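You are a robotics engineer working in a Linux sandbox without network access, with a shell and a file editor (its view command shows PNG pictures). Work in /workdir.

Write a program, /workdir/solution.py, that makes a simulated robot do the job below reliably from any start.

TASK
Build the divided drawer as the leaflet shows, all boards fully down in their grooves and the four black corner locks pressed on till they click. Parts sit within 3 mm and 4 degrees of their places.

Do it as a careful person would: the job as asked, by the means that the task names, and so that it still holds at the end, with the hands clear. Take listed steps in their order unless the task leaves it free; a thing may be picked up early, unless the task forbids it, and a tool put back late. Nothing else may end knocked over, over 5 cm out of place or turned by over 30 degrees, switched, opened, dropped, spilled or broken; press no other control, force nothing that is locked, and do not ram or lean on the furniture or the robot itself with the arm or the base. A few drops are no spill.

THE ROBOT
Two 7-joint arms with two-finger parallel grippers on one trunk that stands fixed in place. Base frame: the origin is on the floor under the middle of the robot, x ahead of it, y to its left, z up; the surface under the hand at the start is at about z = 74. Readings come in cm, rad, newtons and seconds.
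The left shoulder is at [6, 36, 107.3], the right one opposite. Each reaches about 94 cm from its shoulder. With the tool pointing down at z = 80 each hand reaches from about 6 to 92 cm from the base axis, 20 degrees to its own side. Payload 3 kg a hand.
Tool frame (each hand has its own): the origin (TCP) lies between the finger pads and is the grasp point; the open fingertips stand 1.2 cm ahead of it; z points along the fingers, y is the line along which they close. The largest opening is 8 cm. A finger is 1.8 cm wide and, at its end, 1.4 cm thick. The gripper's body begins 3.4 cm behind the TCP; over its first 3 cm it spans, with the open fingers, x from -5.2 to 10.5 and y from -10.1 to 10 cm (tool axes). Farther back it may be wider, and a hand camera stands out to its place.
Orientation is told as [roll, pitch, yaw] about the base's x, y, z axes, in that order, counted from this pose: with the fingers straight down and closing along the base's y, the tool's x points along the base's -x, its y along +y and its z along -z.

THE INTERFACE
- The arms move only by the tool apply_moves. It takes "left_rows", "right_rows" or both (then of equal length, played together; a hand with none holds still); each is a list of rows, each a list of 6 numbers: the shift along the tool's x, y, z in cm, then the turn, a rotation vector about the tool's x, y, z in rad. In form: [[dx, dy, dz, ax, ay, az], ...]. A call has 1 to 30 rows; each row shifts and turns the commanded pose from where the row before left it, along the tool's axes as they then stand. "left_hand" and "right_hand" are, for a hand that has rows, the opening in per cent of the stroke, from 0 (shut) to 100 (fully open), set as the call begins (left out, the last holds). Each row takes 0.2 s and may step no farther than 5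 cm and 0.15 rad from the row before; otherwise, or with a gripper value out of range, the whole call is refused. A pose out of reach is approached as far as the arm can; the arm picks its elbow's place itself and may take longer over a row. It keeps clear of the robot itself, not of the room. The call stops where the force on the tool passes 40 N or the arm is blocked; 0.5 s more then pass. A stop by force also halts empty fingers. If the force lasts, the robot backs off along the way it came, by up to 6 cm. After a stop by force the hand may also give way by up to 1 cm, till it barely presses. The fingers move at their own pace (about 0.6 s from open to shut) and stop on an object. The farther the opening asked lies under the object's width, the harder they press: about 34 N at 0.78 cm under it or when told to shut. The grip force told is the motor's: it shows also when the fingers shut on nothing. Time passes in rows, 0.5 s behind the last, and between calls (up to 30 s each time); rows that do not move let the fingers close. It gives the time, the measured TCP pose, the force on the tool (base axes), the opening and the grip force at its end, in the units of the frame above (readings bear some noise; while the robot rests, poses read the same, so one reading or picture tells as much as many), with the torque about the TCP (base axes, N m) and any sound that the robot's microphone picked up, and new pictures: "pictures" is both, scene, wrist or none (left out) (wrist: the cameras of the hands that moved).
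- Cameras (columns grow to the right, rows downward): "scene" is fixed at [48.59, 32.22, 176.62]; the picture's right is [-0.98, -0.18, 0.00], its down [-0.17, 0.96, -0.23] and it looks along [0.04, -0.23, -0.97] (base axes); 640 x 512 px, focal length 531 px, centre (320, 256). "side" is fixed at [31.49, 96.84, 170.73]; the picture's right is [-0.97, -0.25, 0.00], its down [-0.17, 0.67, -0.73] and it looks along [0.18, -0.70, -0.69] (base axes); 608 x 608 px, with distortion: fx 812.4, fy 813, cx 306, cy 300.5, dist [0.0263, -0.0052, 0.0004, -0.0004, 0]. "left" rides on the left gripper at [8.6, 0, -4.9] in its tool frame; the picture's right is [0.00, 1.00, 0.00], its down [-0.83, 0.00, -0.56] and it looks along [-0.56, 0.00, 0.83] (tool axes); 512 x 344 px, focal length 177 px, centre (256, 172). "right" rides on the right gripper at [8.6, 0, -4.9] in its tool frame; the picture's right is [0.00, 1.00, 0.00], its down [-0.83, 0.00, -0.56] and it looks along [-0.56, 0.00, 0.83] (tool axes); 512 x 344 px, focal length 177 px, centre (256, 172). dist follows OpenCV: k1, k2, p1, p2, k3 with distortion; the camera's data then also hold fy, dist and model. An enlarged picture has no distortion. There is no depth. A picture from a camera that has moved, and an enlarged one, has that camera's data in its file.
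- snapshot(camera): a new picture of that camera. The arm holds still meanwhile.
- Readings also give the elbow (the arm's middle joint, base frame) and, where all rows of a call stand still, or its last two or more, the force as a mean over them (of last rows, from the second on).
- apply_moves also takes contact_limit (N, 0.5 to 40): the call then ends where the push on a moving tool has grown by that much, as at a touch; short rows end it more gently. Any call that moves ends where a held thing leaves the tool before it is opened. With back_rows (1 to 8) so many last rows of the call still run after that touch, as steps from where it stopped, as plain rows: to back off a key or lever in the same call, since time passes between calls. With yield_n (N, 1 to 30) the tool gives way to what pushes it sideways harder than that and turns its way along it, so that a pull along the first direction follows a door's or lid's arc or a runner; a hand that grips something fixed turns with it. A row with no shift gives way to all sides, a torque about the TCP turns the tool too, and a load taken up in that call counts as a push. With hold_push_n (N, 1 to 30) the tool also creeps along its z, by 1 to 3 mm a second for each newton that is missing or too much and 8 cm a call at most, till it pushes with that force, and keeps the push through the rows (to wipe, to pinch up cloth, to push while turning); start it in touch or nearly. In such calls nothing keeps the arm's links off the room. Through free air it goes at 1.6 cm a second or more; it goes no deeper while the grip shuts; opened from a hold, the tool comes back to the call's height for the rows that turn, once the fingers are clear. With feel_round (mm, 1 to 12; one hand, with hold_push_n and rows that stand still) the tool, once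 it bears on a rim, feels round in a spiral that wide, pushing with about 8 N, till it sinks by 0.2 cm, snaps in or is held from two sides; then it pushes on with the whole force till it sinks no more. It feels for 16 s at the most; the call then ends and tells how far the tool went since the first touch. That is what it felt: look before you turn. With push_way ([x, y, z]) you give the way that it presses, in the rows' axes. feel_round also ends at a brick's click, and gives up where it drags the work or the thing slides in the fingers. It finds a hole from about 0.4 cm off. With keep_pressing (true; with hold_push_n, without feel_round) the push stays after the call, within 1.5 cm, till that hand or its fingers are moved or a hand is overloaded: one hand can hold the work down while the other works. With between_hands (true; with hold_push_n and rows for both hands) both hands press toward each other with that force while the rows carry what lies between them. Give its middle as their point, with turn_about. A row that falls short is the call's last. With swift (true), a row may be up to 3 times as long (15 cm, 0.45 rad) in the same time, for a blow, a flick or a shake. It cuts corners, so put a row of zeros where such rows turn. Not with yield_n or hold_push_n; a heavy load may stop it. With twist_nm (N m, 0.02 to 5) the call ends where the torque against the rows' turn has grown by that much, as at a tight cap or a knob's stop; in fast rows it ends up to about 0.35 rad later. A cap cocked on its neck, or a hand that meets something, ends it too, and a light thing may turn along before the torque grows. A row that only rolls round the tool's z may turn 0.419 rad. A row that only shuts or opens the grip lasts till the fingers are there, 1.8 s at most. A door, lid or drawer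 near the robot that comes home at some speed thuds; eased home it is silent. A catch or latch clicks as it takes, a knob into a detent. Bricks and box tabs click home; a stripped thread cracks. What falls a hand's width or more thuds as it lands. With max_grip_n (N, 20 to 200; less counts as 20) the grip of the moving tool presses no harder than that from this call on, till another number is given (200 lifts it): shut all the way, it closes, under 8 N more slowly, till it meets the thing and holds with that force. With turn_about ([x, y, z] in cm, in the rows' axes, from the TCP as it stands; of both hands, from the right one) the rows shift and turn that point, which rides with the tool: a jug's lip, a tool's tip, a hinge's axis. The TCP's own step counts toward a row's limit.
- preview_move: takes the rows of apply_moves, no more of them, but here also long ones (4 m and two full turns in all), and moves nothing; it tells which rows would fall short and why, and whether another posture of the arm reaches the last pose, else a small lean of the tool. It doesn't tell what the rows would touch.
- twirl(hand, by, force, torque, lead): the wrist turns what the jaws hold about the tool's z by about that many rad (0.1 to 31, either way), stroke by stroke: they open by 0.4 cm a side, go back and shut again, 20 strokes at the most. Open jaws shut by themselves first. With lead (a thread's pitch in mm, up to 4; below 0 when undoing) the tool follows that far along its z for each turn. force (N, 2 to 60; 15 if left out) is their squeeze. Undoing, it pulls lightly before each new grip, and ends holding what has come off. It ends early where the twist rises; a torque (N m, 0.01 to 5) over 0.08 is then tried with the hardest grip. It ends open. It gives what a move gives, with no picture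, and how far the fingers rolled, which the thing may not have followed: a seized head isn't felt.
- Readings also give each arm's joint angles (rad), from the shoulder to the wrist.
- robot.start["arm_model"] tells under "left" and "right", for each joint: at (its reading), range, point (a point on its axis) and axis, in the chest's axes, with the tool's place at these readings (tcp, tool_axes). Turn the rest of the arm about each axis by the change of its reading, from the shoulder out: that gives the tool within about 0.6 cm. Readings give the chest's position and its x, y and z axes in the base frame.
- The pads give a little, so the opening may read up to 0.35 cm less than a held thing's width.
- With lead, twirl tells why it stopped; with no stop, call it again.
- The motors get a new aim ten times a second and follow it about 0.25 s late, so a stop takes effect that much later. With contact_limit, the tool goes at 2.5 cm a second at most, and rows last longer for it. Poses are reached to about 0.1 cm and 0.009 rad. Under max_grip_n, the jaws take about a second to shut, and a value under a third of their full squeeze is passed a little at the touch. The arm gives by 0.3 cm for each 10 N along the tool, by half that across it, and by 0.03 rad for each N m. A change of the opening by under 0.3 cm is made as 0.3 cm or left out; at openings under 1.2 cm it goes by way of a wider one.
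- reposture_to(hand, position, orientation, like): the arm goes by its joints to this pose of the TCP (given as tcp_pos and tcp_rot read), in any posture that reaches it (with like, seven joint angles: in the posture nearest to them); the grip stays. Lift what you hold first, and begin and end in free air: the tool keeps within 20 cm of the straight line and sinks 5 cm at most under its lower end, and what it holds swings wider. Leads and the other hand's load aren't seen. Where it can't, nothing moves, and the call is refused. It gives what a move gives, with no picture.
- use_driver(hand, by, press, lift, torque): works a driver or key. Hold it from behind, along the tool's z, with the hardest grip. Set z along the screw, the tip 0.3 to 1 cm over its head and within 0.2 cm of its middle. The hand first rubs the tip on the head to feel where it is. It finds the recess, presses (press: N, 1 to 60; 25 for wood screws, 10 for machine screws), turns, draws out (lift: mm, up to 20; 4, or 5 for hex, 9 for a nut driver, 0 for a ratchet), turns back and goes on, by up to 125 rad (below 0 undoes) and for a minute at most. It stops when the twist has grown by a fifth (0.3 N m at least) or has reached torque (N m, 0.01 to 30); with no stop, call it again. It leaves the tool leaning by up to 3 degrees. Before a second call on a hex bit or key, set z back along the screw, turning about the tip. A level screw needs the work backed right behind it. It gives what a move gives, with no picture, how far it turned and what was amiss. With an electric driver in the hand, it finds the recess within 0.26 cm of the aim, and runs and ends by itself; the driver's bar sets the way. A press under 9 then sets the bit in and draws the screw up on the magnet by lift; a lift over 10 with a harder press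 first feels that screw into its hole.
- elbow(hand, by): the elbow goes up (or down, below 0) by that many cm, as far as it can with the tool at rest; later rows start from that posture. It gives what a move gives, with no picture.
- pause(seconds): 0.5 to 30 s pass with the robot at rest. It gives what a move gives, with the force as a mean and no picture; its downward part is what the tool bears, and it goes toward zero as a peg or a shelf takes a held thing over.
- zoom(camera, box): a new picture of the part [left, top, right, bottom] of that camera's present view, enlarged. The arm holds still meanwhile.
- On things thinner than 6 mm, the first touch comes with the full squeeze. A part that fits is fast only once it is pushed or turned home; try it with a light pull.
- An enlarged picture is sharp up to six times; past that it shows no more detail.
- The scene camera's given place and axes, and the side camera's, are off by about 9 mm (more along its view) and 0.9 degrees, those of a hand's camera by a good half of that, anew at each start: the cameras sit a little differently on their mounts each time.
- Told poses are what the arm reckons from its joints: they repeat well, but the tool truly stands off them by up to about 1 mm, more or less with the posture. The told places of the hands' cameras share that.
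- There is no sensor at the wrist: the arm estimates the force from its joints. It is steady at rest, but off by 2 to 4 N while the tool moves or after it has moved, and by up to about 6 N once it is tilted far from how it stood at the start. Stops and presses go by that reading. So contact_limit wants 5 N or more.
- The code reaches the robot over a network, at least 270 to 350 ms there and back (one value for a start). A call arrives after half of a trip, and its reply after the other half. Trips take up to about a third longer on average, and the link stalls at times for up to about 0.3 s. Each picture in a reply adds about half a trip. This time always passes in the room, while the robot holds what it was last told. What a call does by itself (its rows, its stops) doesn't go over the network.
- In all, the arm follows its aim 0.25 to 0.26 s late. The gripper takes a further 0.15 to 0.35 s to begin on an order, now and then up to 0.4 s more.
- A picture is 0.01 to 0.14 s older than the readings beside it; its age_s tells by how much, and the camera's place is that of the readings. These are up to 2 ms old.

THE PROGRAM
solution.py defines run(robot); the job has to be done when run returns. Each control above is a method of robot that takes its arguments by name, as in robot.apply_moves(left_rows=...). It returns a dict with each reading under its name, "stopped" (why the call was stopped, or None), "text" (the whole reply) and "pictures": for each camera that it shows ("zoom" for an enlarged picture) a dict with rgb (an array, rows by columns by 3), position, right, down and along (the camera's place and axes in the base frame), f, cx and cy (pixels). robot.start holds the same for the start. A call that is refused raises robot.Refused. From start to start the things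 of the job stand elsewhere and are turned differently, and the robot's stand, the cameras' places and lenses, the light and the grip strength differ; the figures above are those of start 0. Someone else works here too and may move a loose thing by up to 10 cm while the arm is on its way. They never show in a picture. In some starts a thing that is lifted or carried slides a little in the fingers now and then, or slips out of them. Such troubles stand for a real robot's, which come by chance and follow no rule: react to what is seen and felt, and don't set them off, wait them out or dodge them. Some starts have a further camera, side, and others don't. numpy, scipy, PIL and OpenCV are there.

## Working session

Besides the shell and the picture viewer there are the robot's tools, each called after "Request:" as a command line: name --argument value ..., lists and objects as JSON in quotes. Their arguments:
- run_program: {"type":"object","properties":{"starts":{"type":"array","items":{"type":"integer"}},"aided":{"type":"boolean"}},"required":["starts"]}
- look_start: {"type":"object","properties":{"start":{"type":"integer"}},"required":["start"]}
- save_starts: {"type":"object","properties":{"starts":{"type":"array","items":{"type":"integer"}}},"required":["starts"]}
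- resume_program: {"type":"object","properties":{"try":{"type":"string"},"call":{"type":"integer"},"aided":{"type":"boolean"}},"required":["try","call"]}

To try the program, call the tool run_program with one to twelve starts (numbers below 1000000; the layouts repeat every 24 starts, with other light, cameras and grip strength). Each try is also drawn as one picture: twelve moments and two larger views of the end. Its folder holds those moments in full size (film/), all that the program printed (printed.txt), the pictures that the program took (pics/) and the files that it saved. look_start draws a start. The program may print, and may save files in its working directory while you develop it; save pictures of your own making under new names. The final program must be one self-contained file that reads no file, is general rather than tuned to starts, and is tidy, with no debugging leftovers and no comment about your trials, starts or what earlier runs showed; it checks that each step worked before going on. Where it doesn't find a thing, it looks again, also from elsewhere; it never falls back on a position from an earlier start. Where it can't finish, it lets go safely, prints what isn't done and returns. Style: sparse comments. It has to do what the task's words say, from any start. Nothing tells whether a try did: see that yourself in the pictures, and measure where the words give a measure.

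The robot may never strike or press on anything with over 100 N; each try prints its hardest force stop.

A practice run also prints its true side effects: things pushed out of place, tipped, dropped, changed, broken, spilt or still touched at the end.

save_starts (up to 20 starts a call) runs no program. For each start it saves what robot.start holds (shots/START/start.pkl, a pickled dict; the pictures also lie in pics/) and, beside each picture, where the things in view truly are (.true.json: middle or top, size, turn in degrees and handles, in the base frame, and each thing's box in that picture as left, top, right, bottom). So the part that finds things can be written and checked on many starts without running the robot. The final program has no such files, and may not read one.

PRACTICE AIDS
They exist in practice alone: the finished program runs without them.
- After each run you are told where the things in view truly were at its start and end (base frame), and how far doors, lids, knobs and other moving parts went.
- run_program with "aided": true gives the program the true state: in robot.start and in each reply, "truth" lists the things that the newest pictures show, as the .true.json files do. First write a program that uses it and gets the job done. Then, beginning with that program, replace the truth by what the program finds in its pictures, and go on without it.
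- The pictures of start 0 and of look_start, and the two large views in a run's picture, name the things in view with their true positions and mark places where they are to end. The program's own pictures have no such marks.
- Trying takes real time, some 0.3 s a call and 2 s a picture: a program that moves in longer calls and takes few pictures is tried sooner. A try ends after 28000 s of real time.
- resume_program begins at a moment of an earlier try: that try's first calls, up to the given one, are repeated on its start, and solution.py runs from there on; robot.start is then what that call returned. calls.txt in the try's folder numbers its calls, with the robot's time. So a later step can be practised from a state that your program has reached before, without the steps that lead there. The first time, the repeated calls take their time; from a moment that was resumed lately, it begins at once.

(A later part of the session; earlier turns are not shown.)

```bash
cd /workdir; cat src/f_boards.py; cat src/i_run.py; cat dev/hook.py dev/drop.py
```

```text
# ---------------------------------------------------------------- boards

FINGER_ROOM = 1.3
HOVER = STUD_TOP + 0.5


def board_ends(kind):
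    return [(kind.length / 2, 0, 0), (-kind.length / 2, 0, 0)]


def board_hold(end, offset, height, tilt):
    """The tool in a board's frame. The offset counts from the board's middle toward the camera."""
    return planar(0, 0, 0, end) @ tool_pose((-offset, 0, height), 0, tilt)


def board_holds(kind):
    """The holds with which a board can be seated, as (cost, pose)."""
    tilts, depths = {0.33: 0, 0.45: 0.25, 0.2: 0.4, 0.05: 2.5, -0.2: 5}, {1.5: 0, 1.05: 0.4, 0.6: 1.0}
    return [(1.2 * rank + tilts[tilt] + depths[depth], board_hold(end, offset, kind.height - depth, tilt))
            for end in (0, np.pi) for rank, offset in enumerate(kind.holds) for tilt in tilts for depth in depths]


def cramp(arm, T, opening, bodies):
    """A cost for little room round the fingers and the hand."""
    beside = clearance(apply(T, fingers(opening).skin()), bodies)
    above = arm.room(T, PALM.skin(), bodies) if beside > -0.3 else 0
    return 8 * max(0, 0.2 - beside) + 8 * max(0, 0.45 - above) if above > 0.1 else np.inf


def seating(bench, arm, kind, put):
    """What it costs to let a board go with the tool at this pose."""
    cost = arm.strain(put, raised(put, 8))
    return cost + cramp(arm, put, kind.thickness + FINGER_ROOM, bench.stands() + bench.leaflets) if np.isfinite(cost) else cost


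class Carry:
    """A way to bring a board from a stand to a pose."""

    def __init__(self, arm, stand, board, hold, goal, cost):
        self.arm, self.stand, self.board, self.hold, self.opening = arm, stand, board, hold, None
        self.pick, self.put = stand.T @ board[1] @ hold, goal @ hold
        self.cost = (cost + arm.strain(self.pick, raised(self.pick, 8)) + arm.strain(self.put, raised(self.put, 8))
                     + 0.5 * arm.parked + (not arm.lens.quality) + 0.01 * apart(self.pick, self.put, (0, 0, 0))
                     + 0.1 * abs(sum(arm.roll(self.pick)) - sum(arm.roll(self.put))))

    def weigh_room(self, bench):
        """Adds to the cost where the hand has little room, and chooses the fingers' opening."""
        kind = self.board[0]
        rest = bench.things(self.stand) + [Body(self.stand.without(self.board), self.stand.T)]
        cost, self.opening = min((cramp(self.arm, self.pick, kind.thickness + room, rest) + extra, kind.thickness + room)
                                 for room, extra in ((FINGER_ROOM, 0), (0.7, 0.3)))
        self.cost += cost + cramp(self.arm, self.put, kind.thickness + FINGER_ROOM, rest)
        skin = np.r_[PALM.skin(), apply(inv(self.hold), kind.shape.skin())]
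        if np.isfinite(self.cost) and bench.route(self.arm, self.pick, self.put, skin)[0] < 0.1:
            self.cost = np.inf


def cheapest(bench, plans, limit=np.inf):
    """The plan that costs least, and less than the limit, once the room for it has been weighed, or None."""
    best = None
    for plan in sorted(plans, key=lambda p: p.cost):
        if plan.cost >= limit:
            break
        plan.weigh_room(bench)
        if plan.cost < limit:
            best, limit = plan, plan.cost
    return best


def easiest_carry(bench, sources, goals):
    """The best way for one of the (stand, board) pairs to one of the goals, or None."""
    return cheapest(bench, (Carry(arm, stand, board, hold, goal, cost) for arm in bench.arms for stand, board in sources
                            for goal in goals for cost, hold in board_holds(board[0])))


def grip_board(bench, carry):
    """Shuts the fingers on a board, if it stands where known. Returns its pose in the tool frame, or None."""
    arm, stand, (kind, slot) = carry.arm, carry.stand, carry.board
    bench.ready(arm)
    bench.travel(arm, raised(stand.T @ slot @ carry.hold, 7), carry.opening)
    views = [arm.look()]
    if not bench.track(arm, stand, views):
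        return None
    body = Body(kind.shape, stand.level() @ slot, [0.3, 0.1, 0.05, 0.001, 0.001, 0.005])
    if fit(views, [body], [Body(stand.without(carry.board), stand.T)]) < 0.4 * arm.lens.quality:
        return None
    pick = body.T @ carry.hold
    arm.move(raised(pick, 3.0), step=2.0)
    arm.align(raised(pick, 3.0), np.eye(4), 16, (0.15, 0.1))
    if not arm.lower(arm.T[2, 3] - pick[2, 3], 0.5, guard=9):
        arm.move(opening=0)
        if abs(arm.gap - kind.thickness + 0.05) < 0.25:
            held = apply(inv(arm.T), body.T[:3, 3])
            return pose(inv(carry.hold)[:3, :3], held * (1, 0, 1))
        arm.release(carry.opening)
    arm.lower(-6, 2.0)
    return None


def slide_drawer(bench, pull):
    """Slides the drawer by its front till it stands that far forward of its first place."""
    drawer, front = bench.drawer, bench.drawer.parts[0]
    for _ in range(5):
        shift = planar(-pull - apply(inv(drawer.home), drawer.T[:3, 3])[0], 0)
        if abs(shift[0, 3]) < 1:
            return
        carry = easiest_carry(bench, [(drawer, front)], [drawer.T @ shift @ front[1]])
        if carry is None:
            break
        if grip_board(bench, carry) is not None:
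            arm, before = carry.arm, carry.arm.T
            arm.move(shifted(before, drawer.level()[:3, :3] @ shift[:3, 3]), step=0.4, guard=25)
            arm.release(FRONT.thickness + FINGER_ROOM)
            drawer.T = shifted(drawer.T, (arm.T - before)[:3, 3] * (1, 1, 0))
            arm.lower(-7, 1.5)
            bench.track(arm, drawer, [arm.look()])
            return
    raise Trouble("the drawer can't be slid along")


def with_room(bench, plan, easy):
    """Plans a step; if it costs more than easy, tries whether it goes better with the drawer slid a little."""
    drawer, best = bench.drawer, plan()
    if best is not None and best.cost < easy or not drawer.parts:
        return best
    here, least, chosen = drawer.T, np.inf if best is None else best.cost - 2, None
    for pull in (0.0, 2.0, 3.0, 4.0, -2.0, -3.3, -4.2):
        shift = -pull - apply(inv(drawer.home), here[:3, 3])[0]
        drawer.T = here @ planar(shift, 0)
        if abs(shift) > 1 and clearance(apply(drawer.T, drawer.shape.skin()), bench.things(drawer)) > 0.1:
            trial = plan()
            if trial is not None and trial.cost + 0.2 * abs(pull) < least:
                least, chosen = trial.cost + 0.2 * abs(pull), pull
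    drawer.T = here
    if chosen is None:
        return best
    slide_drawer(bench, chosen)
    return plan()


def board_guesses(views, shape, known):
    """Fits a held board in several ways, about its point of grip. Yields (merit, pose)."""
    way = abs(np.diff(shape.edges, axis=1)[:, 0])
    sides, ends = (Shape(shape.edges[keep], shape.boxes) for keep in (way[:, 0] > 1, (way[:, 0] < 1) & (way[:, 1] > 0.1)))

    def merit(T):
        on_ends = [m.support(max(0.8, m.view.f / 600)) for m in mark(views, [Body(ends, T)])]
        on_ends = np.concatenate(on_ends + [np.zeros(0)])
        return agreement(mark(views, [Body(sides, T)])) + 0.5 * (on_ends - 0.4).sum() / (len(on_ends) + 4)

    steady = Body(shape, known, [0.15, 0.1, 0.05, 0.003, 0.004, 0.005])
    fit(views, [steady], reach=(0.2, 0.15, 0.1, 0.06, 0.05, 0.04))
    yield merit(steady.T) + 0.06, steady.T
    for pitch, drop in ((0, 0), (0.15, 0), (-0.15, 0), (0, 0.8)):
        line = Body(sides, known @ twist([0, 0, -drop, 0, pitch, 0]), [0.001, 0.1, 0.3, 0.003, 0.2, 0.005])
        fit(views, [line], reach=(0.25, 0.2, 0.12, 0.08, 0.05, 0.04))
        for guess in [line.T] + search(views, ends, [line.T], (span(2.5, 0.05), [0], [0]), 0.08, 2):
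            body = Body(shape, guess, [0.3, 0.1, 0.1, 0.003, 0.05, 0.005])
            fit(views, [body], reach=(0.1, 0.06, 0.05, 0.04))
            yield merit(body.T) - 0.03 * np.linalg.norm(body.T[:3, 3] - known[:3, 3]), body.T


def gauge_board(load, views):
    """Measures how a board sits in the fingers. Returns its pose in the tool frame."""
    views, shapes = [from_tool(view) for view in views], [load.kind.shape]
    eye = apply(inv(load.T), views[0].T[:3, 3])[1]
    if abs(eye) > load.kind.thickness / 2:  # a face shows, so its foot may make the outline
        edges = shapes[0].edges.copy()
        edges[(abs(edges[:, 1, 0] - edges[:, 0, 0]) > 1) & (edges[:, 0, 1] * eye > 0), :, 2] = 0.15
        shapes.append(Shape(edges, shapes[0].boxes))
    grip = planar(*apply(inv(load.T), (0, 0, 0.3)))
    found = [guess for shape in shapes for guess in board_guesses(views, shape.at(inv(grip)), load.T @ grip)]
    return max(found, key=lambda f: f[0])[1] @ inv(grip)


def close_views(arm):
    kind = arm.load.kind
    top = apply(arm.load.T, [(x, 0, kind.height) for x in span(kind.length / 2 + 1.2, 0.4)])
    return arm.look_closely(apply(arm.T, top[top[:, 0] > 1.5]), 2.5)


def way_in(kind, low):
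    """A board's poses, from over the rim to well inside its grooves, against its seat but with heights over the table."""
    if kind is FRONT:  # the dovetails guide it from outside only
        return [planar(0, 0.13, HOVER), planar(0, 0.13, RIM - 1.1)], planar(0, 0.04)
    corner = planar(low * kind.length / 2, 0)
    slanted = corner @ twist([0, 0, 0, 0, low * 0.05, 0]) @ inv(corner)
    # The low end enters first and goes to the back of its groove, which leaves all the play to the other end.
    way = [planar(-0.15 * low, 0, z) @ slanted for z in (HOVER, RIM - 0.7, RIM - 0.7)] + [planar(0.12 * low, 0, RIM - 0.7) @ slanted] * 2
    return way + [planar(0.12 * low, 0, RIM - 0.8), planar(0, 0, RIM - 1.2)], np.eye(4)


def measure_both(bench, arm, in_doubt):
    """Measures the held board and the drawer under it. Tells whether the drawer stood where known."""
    load, views = arm.load, close_views(arm)
    held = gauge_board(load, views)
    if in_doubt or apart(held, load.T, board_ends(load.kind)) > 0.3:
        above = raised(arm.T, 5)
        for side in (-1, 1):
            arm.move(above, bench.aside(arm, above, (6 * side, 3 * side)), step=2.0)
            views += close_views(arm)
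        held = gauge_board(load, views)
    load.T = held
    return bench.track(arm, bench.drawer, views)


def tipped(arm):
    """Measures the held board anew. Returns by what angle its end at +x has risen in the fingers."""
    before, arm.load.T = arm.load.T, gauge_board(arm.load, close_views(arm))
    return (inv(before) @ arm.load.T)[2, 0]


def insert_board(bench, arm, seat, in_doubt):
    """Lowers the held board into its grooves and lets it go."""
    drawer, kind = bench.drawer, arm.load.kind
    ends, bias, caught = board_ends(kind), 0.0, 0

    def heights():
        return apply(arm.T @ arm.load.T, ends)[:, 2] - drawer.T[2, 3]

    for _ in range(10):
        bench.travel(arm, drawer.T @ levelled(seat, HOVER) @ inv(arm.load.T))
        if not measure_both(bench, arm, in_doubt):
            continue
        place, hold = drawer.level() @ levelled(seat, 0) @ planar(bias, 0), inv(arm.load.T)
        if apart(arm.T @ arm.load.T, raised(place, HOVER), ends) > 1.0:
            bench.travel(arm, raised(place, HOVER) @ hold)
        low = caught or max((-1, 1), key=lambda end: arm.slack(place @ way_in(kind, end)[0][0] @ hold))
        way, inside = way_in(kind, low)
        arm.align(place @ way[0] @ hold, arm.load.T, kind.length, (0.04 if kind is FRONT else 0.06, 0.08))
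        stopped = arm.move(*(place @ T @ hold for T in way[1:]), step=0.3, guard=7)
        slip = tipped(arm)
        if not stopped and abs(slip) < 0.035:
            arm.move(*(raised(place @ inside @ hold, z) for z in (RIM - 2.1, seat[2, 3] - 0.6)), step=0.4, guard=9)
            if heights().max() > seat[2, 3] + 0.4:
                slip = tipped(arm)
            if heights().max() < RIM - 2:
                arm.lower(-0.1, 0.2)
                arm.release(kind.thickness + FINGER_ROOM)
                return
        if abs(slip) > 0.02 and kind is not FRONT:
            caught = np.sign(slip)
            bias = np.clip(bias - 0.1 * caught, -0.3, 0.3)
        arm.lower(heights().min() - HOVER - 0.5, 1.0)
        in_doubt = True
    raise Trouble(f"the {kind.name} doesn't go into its grooves")


def is_down(kind, T):
    """Tells whether a board with this pose against its seat is fully down in its grooves."""
    off = apply(T, [(x, 0, z) for x, _, _ in board_ends(kind) for z in (0, kind.height)]) - [
        (x, 0, z) for x, _, _ in board_ends(kind) for z in (0, kind.height)]
    return abs(off).max() < 0.55


def inspect_board(bench, arm, kind, seat):
    """Looks from the side whether a board that was let go in its grooves is fully down."""
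    drawer, above = bench.drawer, raised(arm.T, 7)
    arm.move(above, bench.aside(arm, above, (-11, 11, -7, 7)), step=2.0)
    views = [arm.look()]
    drawer.T = home_in(views, drawer.shape, drawer.T, [Body(kind.shape, drawer.T @ seat)], within=0.3)[1]
    frames = [drawer.T @ raised(seat, 2.8) @ twist([0, 0, 0, 0, a, 0]) for a in span(0.3, 0.02)]
    found = []
    for guess in [drawer.T @ seat] + search(views, kind.shape, frames, (span(0.45, 0.15), [0], span(2.7, 0.15)), 0.15, 3):
        body = Body(kind.shape, guess, [0.1, 0.04, 0.2, 0.005, 0.015, 0.003])
        score = fit(views, [body], [drawer], reach=(0.2, 0.15, 0.1, 0.06))
        down = is_down(kind, inv(drawer.T @ seat) @ body.T)
        found.append((score + 0.12 * down, down))
    score, down = max(found)
    if score < 0.45 * arm.lens.quality or not down:
        raise Lost(kind, drawer.T @ seat)


def fetch_board(bench, kind, seats):
    """Takes a board from a holder. Returns the arm that holds it, or None."""
    sources = [(holder, board) for holder in bench.holders for board in holder.parts if board[0] is kind]
    carry = with_room(bench, lambda: easiest_carry(bench, sources, [bench.drawer.T @ T for T in seats]), 6)
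    if carry is None:
        raise Trouble(f"no hand can bring the {kind.name} to its place")
    arm, holder, known = carry.arm, carry.stand, carry.stand.T
    held = grip_board(bench, carry)
    if held is None and apart(holder.T, known, board_ends(kind)) > 1:
        return None
    holder.remove(carry.board)
    if held is None:
        raise Lost(kind, holder.T @ carry.board[1])
    arm.load = Load(kind, held, arm.T)
    arm.lower(-2.5, 0.8)
    return arm


def put_back(bench, arm):
    """Brings what a hand holds to where it was taken, and lets it go on touching. Returns its pose."""
    load = arm.load
    bench.travel(arm, raised(load.origin, 3))
    arm.lower(20, 0.4, guard=7)
    arm.release(min(arm.gap + FINGER_ROOM, Arm.STROKE))
    T = arm.T @ load.T
    arm.lower(-7, 1.5)
    return T


# ---------------------------------------------------------------- the job

def run(robot):
    bench = Bench(robot)
    try:
        bench.survey()
        for kind, seat in SEATS:
            build(bench, kind, seat)
        slide_drawer(bench, 0.0)
        fit_locks(bench)
        slide_drawer(bench, 0.0)
    except (Trouble, robot.Refused) as trouble:
        missing = Counter([kind.name for kind, _ in SEATS] + [LOCK.name] * len(STUDS))
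        missing -= Counter(kind.name for kind, _ in bench.drawer.parts)
        print(f"Not done: {trouble}. Parts not fitted: {dict(missing)}")
    for arm in sorted(bench.arms, key=lambda a: a.load is None):
        try:
            if arm.load:
                put_back(bench, arm)
            bench.park(arm)
        except (Trouble, robot.Refused) as trouble:
            print(f"The {arm.side} hand isn't clear: {trouble}")


# ======================= dev hooks
import pickle, time, traceback, functools
from PIL import Image
np.set_printoptions(precision=3, suppress=True, linewidth=200)
_LOG = []; _N = [0]; _B = [None]; _T0 = time.process_time(); _CALLS = [0]
_F = open('trace.txt', 'w')
def _p(*a): print(f'[{_CALLS[0]} {time.process_time()-_T0:.0f}]', *a, file=_F, flush=True)
def _xy(T): return f'({T[0,3]:.2f},{T[1,3]:.2f},{T[2,3]:.2f},{np.degrees(heading(T)):.2f})'
def _draw(view, bodies, k=1):
    im = np.ascontiguousarray(cv2.resize(view.rgb, None, fx=k, fy=k, interpolation=cv2.INTER_CUBIC))
    for m in mark([view], bodies):
        uv = m.place()[0]; s = m.support(max(0.8, view.f / 600))
        for p, w in zip(uv, s):
            cv2.circle(im, (int(round((p[0] + .5) * k * 16 - 8)), int(round((p[1] + .5) * k * 16 - 8))), 16, (0, 255, 0) if w > .4 else (255, 0, 0), -1, cv2.LINE_AA, 4)
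    return im
def _save(tag, views, bodies):
    ims = [_draw(v, bodies) for v in views]; h = max(i.shape[0] for i in ims)
    Image.fromarray(np.hstack([np.pad(i, ((0, h - i.shape[0]), (0, 0), (0, 0))) for i in ims])).save(f'd{_N[0]:03d}_{tag}.jpg', quality=88)
    _p('pic', _N[0], tag); _N[0] += 1
def _wrap(owner, name, after=None, before=None):
    f = owner[name] if isinstance(owner, dict) else getattr(owner, name)
    def g(*a, **k):
        pre = before(*a, **k) if before else None
        r = f(*a, **k)
        if after:
            try: after(r, pre, *a, **k)
            except Exception: traceback.print_exc()
        return r
    if isinstance(owner, dict): owner[name] = g
    else: setattr(owner, name, g)
_G = globals(); _LAST = [None]
class _Rob:
    def __init__(s, r): s.r = r; s.start = r.start; s.Refused = r.Refused
    def __getattr__(s, n):
        def f(**k):
            _CALLS[0] += 1
            try: r = _LAST[0] = getattr(s.r, n)(**k)
            except s.Refused as e: _p('  ! REFUSED', n, e, [a.joints for a in _B[0].arms]); raise
            for c, p in (r.get('pictures') or {}).items():
                _LOG.append(dict(p, cam=k.get('camera', c), call=_CALLS[0], tool={a.side: (a.T.copy(), a.gap, a.lens.T.copy(), a.load and a.load.T.copy()) for a in _B[0].arms},
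                                 stands=[x.T for x in [_B[0].drawer, *_B[0].holders]], slens=_B[0].lens.T.copy(), truth=r.get('truth')))
            h = [l for l in r.get('text', '').splitlines() if l.startswith('heard')]
            if (r.get('stopped') and 'as was asked' not in r['stopped']) or h: _p('  !', n, r.get('stopped'), h, {x: r[x] for x in r if 'wrist_force' in x and x.split('_')[0] + '_rows' in k})
            return r
        return f
_wrap(Bench, '__init__', lambda r, p, s, robot: _B.__setitem__(0, s))
def _held(arm): return []
_wrap(Bench, 'find', lambda r, p, s, st, views=(): _p('find', st.name, _xy(st.T)))
_wrap(Bench, 'find_leaflets', lambda r, p, s, v: (_p('leaflets', [_xy(b.T) for b in s.leaflets]), _save('survey', v[:3], s.things())))
_wrap(Bench, 'ready', lambda r, p, s, arm: r and (_p('ready', arm.side, len(r), round(arm.lens.quality, 2), untwist(arm.lens.T), _xy(s.drawer.T)), _save('cal', r, s.stands())))
def _tr(r, p, s, arm, st, views):
    _p('track', st.name, r, untwist(inv(p) @ st.T), round(agreement(mark(views, [st], _held(arm) + s.stands(st))) / arm.lens.quality, 2)); _save('track', views[:2], s.stands())
_wrap(Bench, 'track', _tr, lambda s, arm, st, views: st.T.copy())
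_AL = [None]
def _miss(s):
    goal, held, L, lst = _AL[0]; e = apply(inv(goal @ held) @ s.T @ held, [(L / 2, 0, 0), (-L / 2, 0, 0)]) - [(L / 2, 0, 0), (-L / 2, 0, 0)]
    lst.append('%d/%d,%d' % tuple(np.rint(100 * np.array([e[0, 0], e[0, 1], e[1, 1]]))))
def _a0(s, goal, held, L, tol): _AL[0] = (goal, held, L, []); _miss(s)
def _a1(r, p, s, *a): _p('align', round(r, 2), ' '.join(_AL[0][3]), 'slack', round(s.slack(s.T), 1)); _AL[0] = None
_wrap(Arm, 'align', _a1, _a0)
def _mv(r, p, s, *a, **k):
    if _AL[0]: _miss(s)
    if k.get('guard') or k.get('step') == 0.15 or k.get('hold_push_n'): _p('guarded', a and round(a[-1][2, 3] - p[2, 3], 2), 'went', (s.T[:3, 3] - p[:3, 3]), 'z', s.T[2, 3], 'F', s.force, 'gap', s.gap, 'STOP' if r else '')
_wrap(Arm, 'move', _mv, lambda s, *a, **k: s.T.copy())
0 and _wrap(Arm, 'lower', lambda r, p, s, by, step, guard=None: guard and _p('lower', round(by, 2), 'went', (s.T[:3, 3] - p[:3, 3]), 'z', s.T[2, 3], 'F', s.force, 'gap', s.gap), lambda s, *a, **k: s.T.copy())
def _gb0(b, c): _p('PLAN', c.board[0].name, c.arm.side, c.stand.name, 'slot', c.board[1][:2, 3], 'hold', c.hold[:3, 3], 'tilt', round(float(np.arcsin(c.hold[2, 0])), 2), 'camx', round(c.hold[0, 0]), 'slack', round(c.arm.slack(c.pick), 1), round(c.arm.slack(c.put), 1), 'cost', round(c.cost, 1))
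_wrap(_G, 'grip_board', lambda r, p, b, c: _p('grip', None if r is None else r[:3, 3], 'gap', c.arm.gap), _gb0)
_wrap(_G, 'slide_drawer', lambda r, p, b, pull: _p('slid', pull, untwist(inv(b.drawer.home) @ b.drawer.T)))
def _ib(r, p, b, arm, kind, seat):
    _p('INSPECT', kind.name, 'down')
_LV = [None]
_wrap(Arm, 'look', lambda r, p, s: _LV.__setitem__(0, r))
_wrap(_G, 'inspect_board', _ib)
def _ga(r, p, load, views):
    d = apart(r, load.T, [(13, 0, 0), (-13, 0, 0)]); vs = [from_tool(v) for v in views]; b = [Body(load.kind.shape, r)]
    _p('gauge', len(views), round(d, 2), untwist(inv(load.T) @ r), round(agreement(mark(vs, b)), 2))
    if d > .3: _save('gauge', vs, b)
_wrap(_G, 'gauge_board', _ga)
_wrap(Bench, 'travel', lambda r, p, s, arm, *a, **k: abs(arm.joints[2]) > .6 and _p('joints', arm.side, arm.joints, arm.T[:3, 3]))
_wrap(Arm, 'straighten', lambda r, p, s: abs(p[2]) > 1.2 and _p('STRAIGHTEN', s.side, p, s.joints), lambda s: list(s.joints))
def _fl(r, p, b, views, place, within):
    _p('fit_lock', np.array(place), round(r[0], 2), _xy(r[1].T)); _save('lock', views, [r[1]])
_wrap(_G, 'fit_lock', _fl)
_wrap(_G, 'dark_spots', lambda r, p, b, v: _p('spots', v.camera, r[:10, :2].round(1).tolist()))
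_wrap(_G, 'easiest_fetch', lambda r, p, *a: _p('PLAN lock', *((r.arm.side, _xy(r.lock.T), 'grasp', _xy(r.grasp), 'tilt', round(float(np.arcsin(r.grasp[2, 0])), 2), 'stud', r.stud, _xy(r.put), 'slack', round(r.arm.slack(r.grasp), 1), round(r.arm.slack(r.put), 1), 'cost', round(r.cost, 1)) if r else ('none',))))
_wrap(_G, 'take_lock', lambda r, p, b, arm, *a: _p('take_lock', r, arm.gap))
_wrap(_G, 'press_lock', lambda r, p, b, arm, *a: _p('press_lock', r))
def _gl(r, p, load, views):
    vs = [from_tool(v) for v in views]; _p('gauge_lock', untwist(inv(load.T) @ r)[:3], round(agreement(mark(vs, [Body(LOCK.shape, r)])), 2))
    if r is not load.T: _save('gaugelock', vs, [Body(LOCK.shape, r)])
_wrap(_G, 'gauge_lock', _gl)
def _truth(c, kind):
    seen = {}
    for p in _LOG[-4:]:
        tr = p['truth']; tr = tr['things'] if isinstance(tr, dict) else tr or []
        for t in tr:
            if t['name'].endswith(kind.name): seen[tuple(t['centre'])] = t
    for t in sorted(seen.values(), key=lambda t: np.linalg.norm(np.array(t['centre']) - c))[:1]:
        _p('   truth', t['name'], t['centre'], 'yaw', t['yaw'], 'tilt', t['tilt'], 'ERR', round(float(np.linalg.norm(np.array(t['centre']) - c)), 2))
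_FP = []
def _fp(r, p, views, kind, known, screens, last, guesses, radius):
    c = np.mean(corners(Body(kind.whole, r[1])), 0)
    _p('fallen_pose', len(views), 'score', round(r[0], 1), c.round(1), 'yaw', round(np.degrees(heading(r[1]))), 'tilt', round(np.degrees(np.arccos(r[1][2, 2]))), 'pitch', round(np.degrees(np.arcsin(r[1][2, 0]))), 'last', last[:3, 3].round(1))
    _truth(c, kind); _save('fallen', views[-4:], [Body(kind.whole, r[1])])
    _FP.append(dict(views=[(v.rgb, v.f, v.cx, v.cy, v.T, [(b.shape.boxes, b.T) for b in v.blockers]) for v in views], kind=kind.name, known=[(b.shape.edges, b.shape.boxes, b.T) for b in known],
                    screens=[b.T for b in screens], last=last, guesses=guesses, radius=radius, result=r, truth=[p['truth'] for p in _LOG[-4:]], pic=_N[0] - 1))
    pickle.dump(_FP, open('fallen.pkl', 'wb')); DEBUG.clear()
_wrap(_G, 'fallen_pose', _fp)
_wrap(_G, 'knocked', lambda r, p, v, h, part, o: r is not None and _p('KNOCKED', part[0].name, untwist(inv(h.T @ part[1]) @ r)))
def _hd(H): return 'hold %s z %s' % (H[:3, 3].round(1), H[:3, 2].round(2))
def _state(b): return dict(stands=[(s.T, [(k.name, T) for k, T in s.parts]) for s in [b.drawer, *b.holders]], fallen=[(f.kind.name, f.T) for f in b.fallen], leaflets=[l.T for l in b.leaflets], loads=[a.load and (a.load.kind.name, a.load.T, a.gap) for a in b.arms])
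def _er(r, p, b, boards, holds, limit=np.inf):
    if np.isfinite(limit): return
    pickle.dump(dict(_state(b), kind=boards[0].kind.name), open(f'state{_CALLS[0]}.pkl', 'wb'))
    _p('RESCUE', *((r.arm.side, _hd(r.hold), 'tool z', (r.board.T @ r.enter)[:3, 2].round(2), 'lean', r.leave is not r.enter and round(apart(r.leave, r.enter, (0, 0, 0)), 1), 'open', round(r.opening, 1), 'cost', round(r.cost, 1)) if r else ['NONE']))
_wrap(_G, 'easiest_rescue', _er)
_wrap(_G, 'easiest_drag', lambda r, p, *a: _p('RESCUE drag', *((r.arm.side, _xy(r.start), (r.end - r.start)[:3, 3].round(1), round(r.cost, 1)) if r else ['NONE'])))
_wrap(_G, 'take_fallen', lambda r, p, b, x: (_p('taken', x.arm.gap, x.arm.force), _save('taken', [x.arm.look()], [Body(x.board.kind.whole, x.arm.T @ x.arm.load.T)])))
def _eh(r, p, b, g, t, seats):
    pickle.dump(dict(_state(b), seats=seats), open(f'state{_CALLS[0]}.pkl', 'wb'))
    _p('HANDOVER', *((t.side, _hd(r.hold), 'at', _xy(r.T), 'z', r.give[:3, 2].round(2), r.take[:3, 2].round(2), 'cost', round(r.cost, 1)) if r else ['NONE']))
_wrap(_G, 'easiest_handover', _eh)
def _ho(r, p, b, x):
    _p('handed', x.taker.load is not None, 'gaps', x.giver.gap, x.taker.gap, 'moved', untwist(inv(p[0]) @ p[1].T), 'joints', x.giver.joints, x.taker.joints); _save('hand', [_LV[0]], [Body(p[1].kind.whole, x.give @ p[1].T)])
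_wrap(_G, 'hand_over', _ho, lambda b, x: (x.giver.load.T.copy(), x.giver.load))
_wrap(Arm, 'reaches', lambda r, p, s, *a: r or _p('preview fails', _LAST[0].get('text')))
_wrap(Lost, '__init__', lambda r, p, s, kind, T: _p('LOST' if not _DROP.get('now') else 'DROPPED', kind.name, _xy(T), traceback.extract_stack()[-5].name, traceback.extract_stack()[-4].name))
_wrap(Stuck, '__init__', lambda r, p, s, *a: _p('STUCK', _LAST[0].get('text', '')[:300]))
_DROP = {}
_run = run
def run(robot):
    try: _run(_Rob(robot))
    except Exception: traceback.print_exc(file=__import__('sys').stdout)
    pickle.dump(_LOG, open('log.pkl', 'wb'))
    _p('END')

# ======================= deliberate drops
import random
_RND = random.Random()
_ins = insert_board
def insert_board(bench, arm, seat, in_doubt):
    n = len(bench.drawer.parts)
    if 'plan' not in _DROP:
        _RND.seed(str(bench.robot.start['left_tcp_pos']) + SALT); _DROP['plan'] = set(_RND.sample(range(8), NDROP))
    if n in _DROP['plan'] and not in_doubt:
        _DROP['plan'].discard(n)
        goal = bench.drawer.T @ levelled(seat, HOVER) @ inv(arm.load.T); bench.use(arm)
        rows = arm.rows(bench.route(arm, arm.T, goal, arm.skin())[1], 3.0); k = min(len(rows), _RND.randint(2, len(rows) + 1)); load = arm.load
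        arm.read(bench.robot.apply_moves(**{arm.side + '_rows': rows[:k]}))
        arm.read(bench.robot.apply_moves(**{arm.side + '_rows': rows[k:k + _RND.randint(0, 3)] + [[0.0] * 6], arm.side + '_hand': 100 * (arm.gap + 1.0) / 8}))
        arm.load = None; arm.lower(-3, 1.5); arm.move(opening=0); _p('drop at', k, 'of', len(rows)); _DROP['now'] = 1
        try: raise Lost(load.kind, raised(arm.T, -3) @ load.T)
        finally: _DROP['now'] = 0
    return _ins(bench, arm, seat, in_doubt)
def fit_locks(bench): pass
SALT, NDROP = 'a', 4
```

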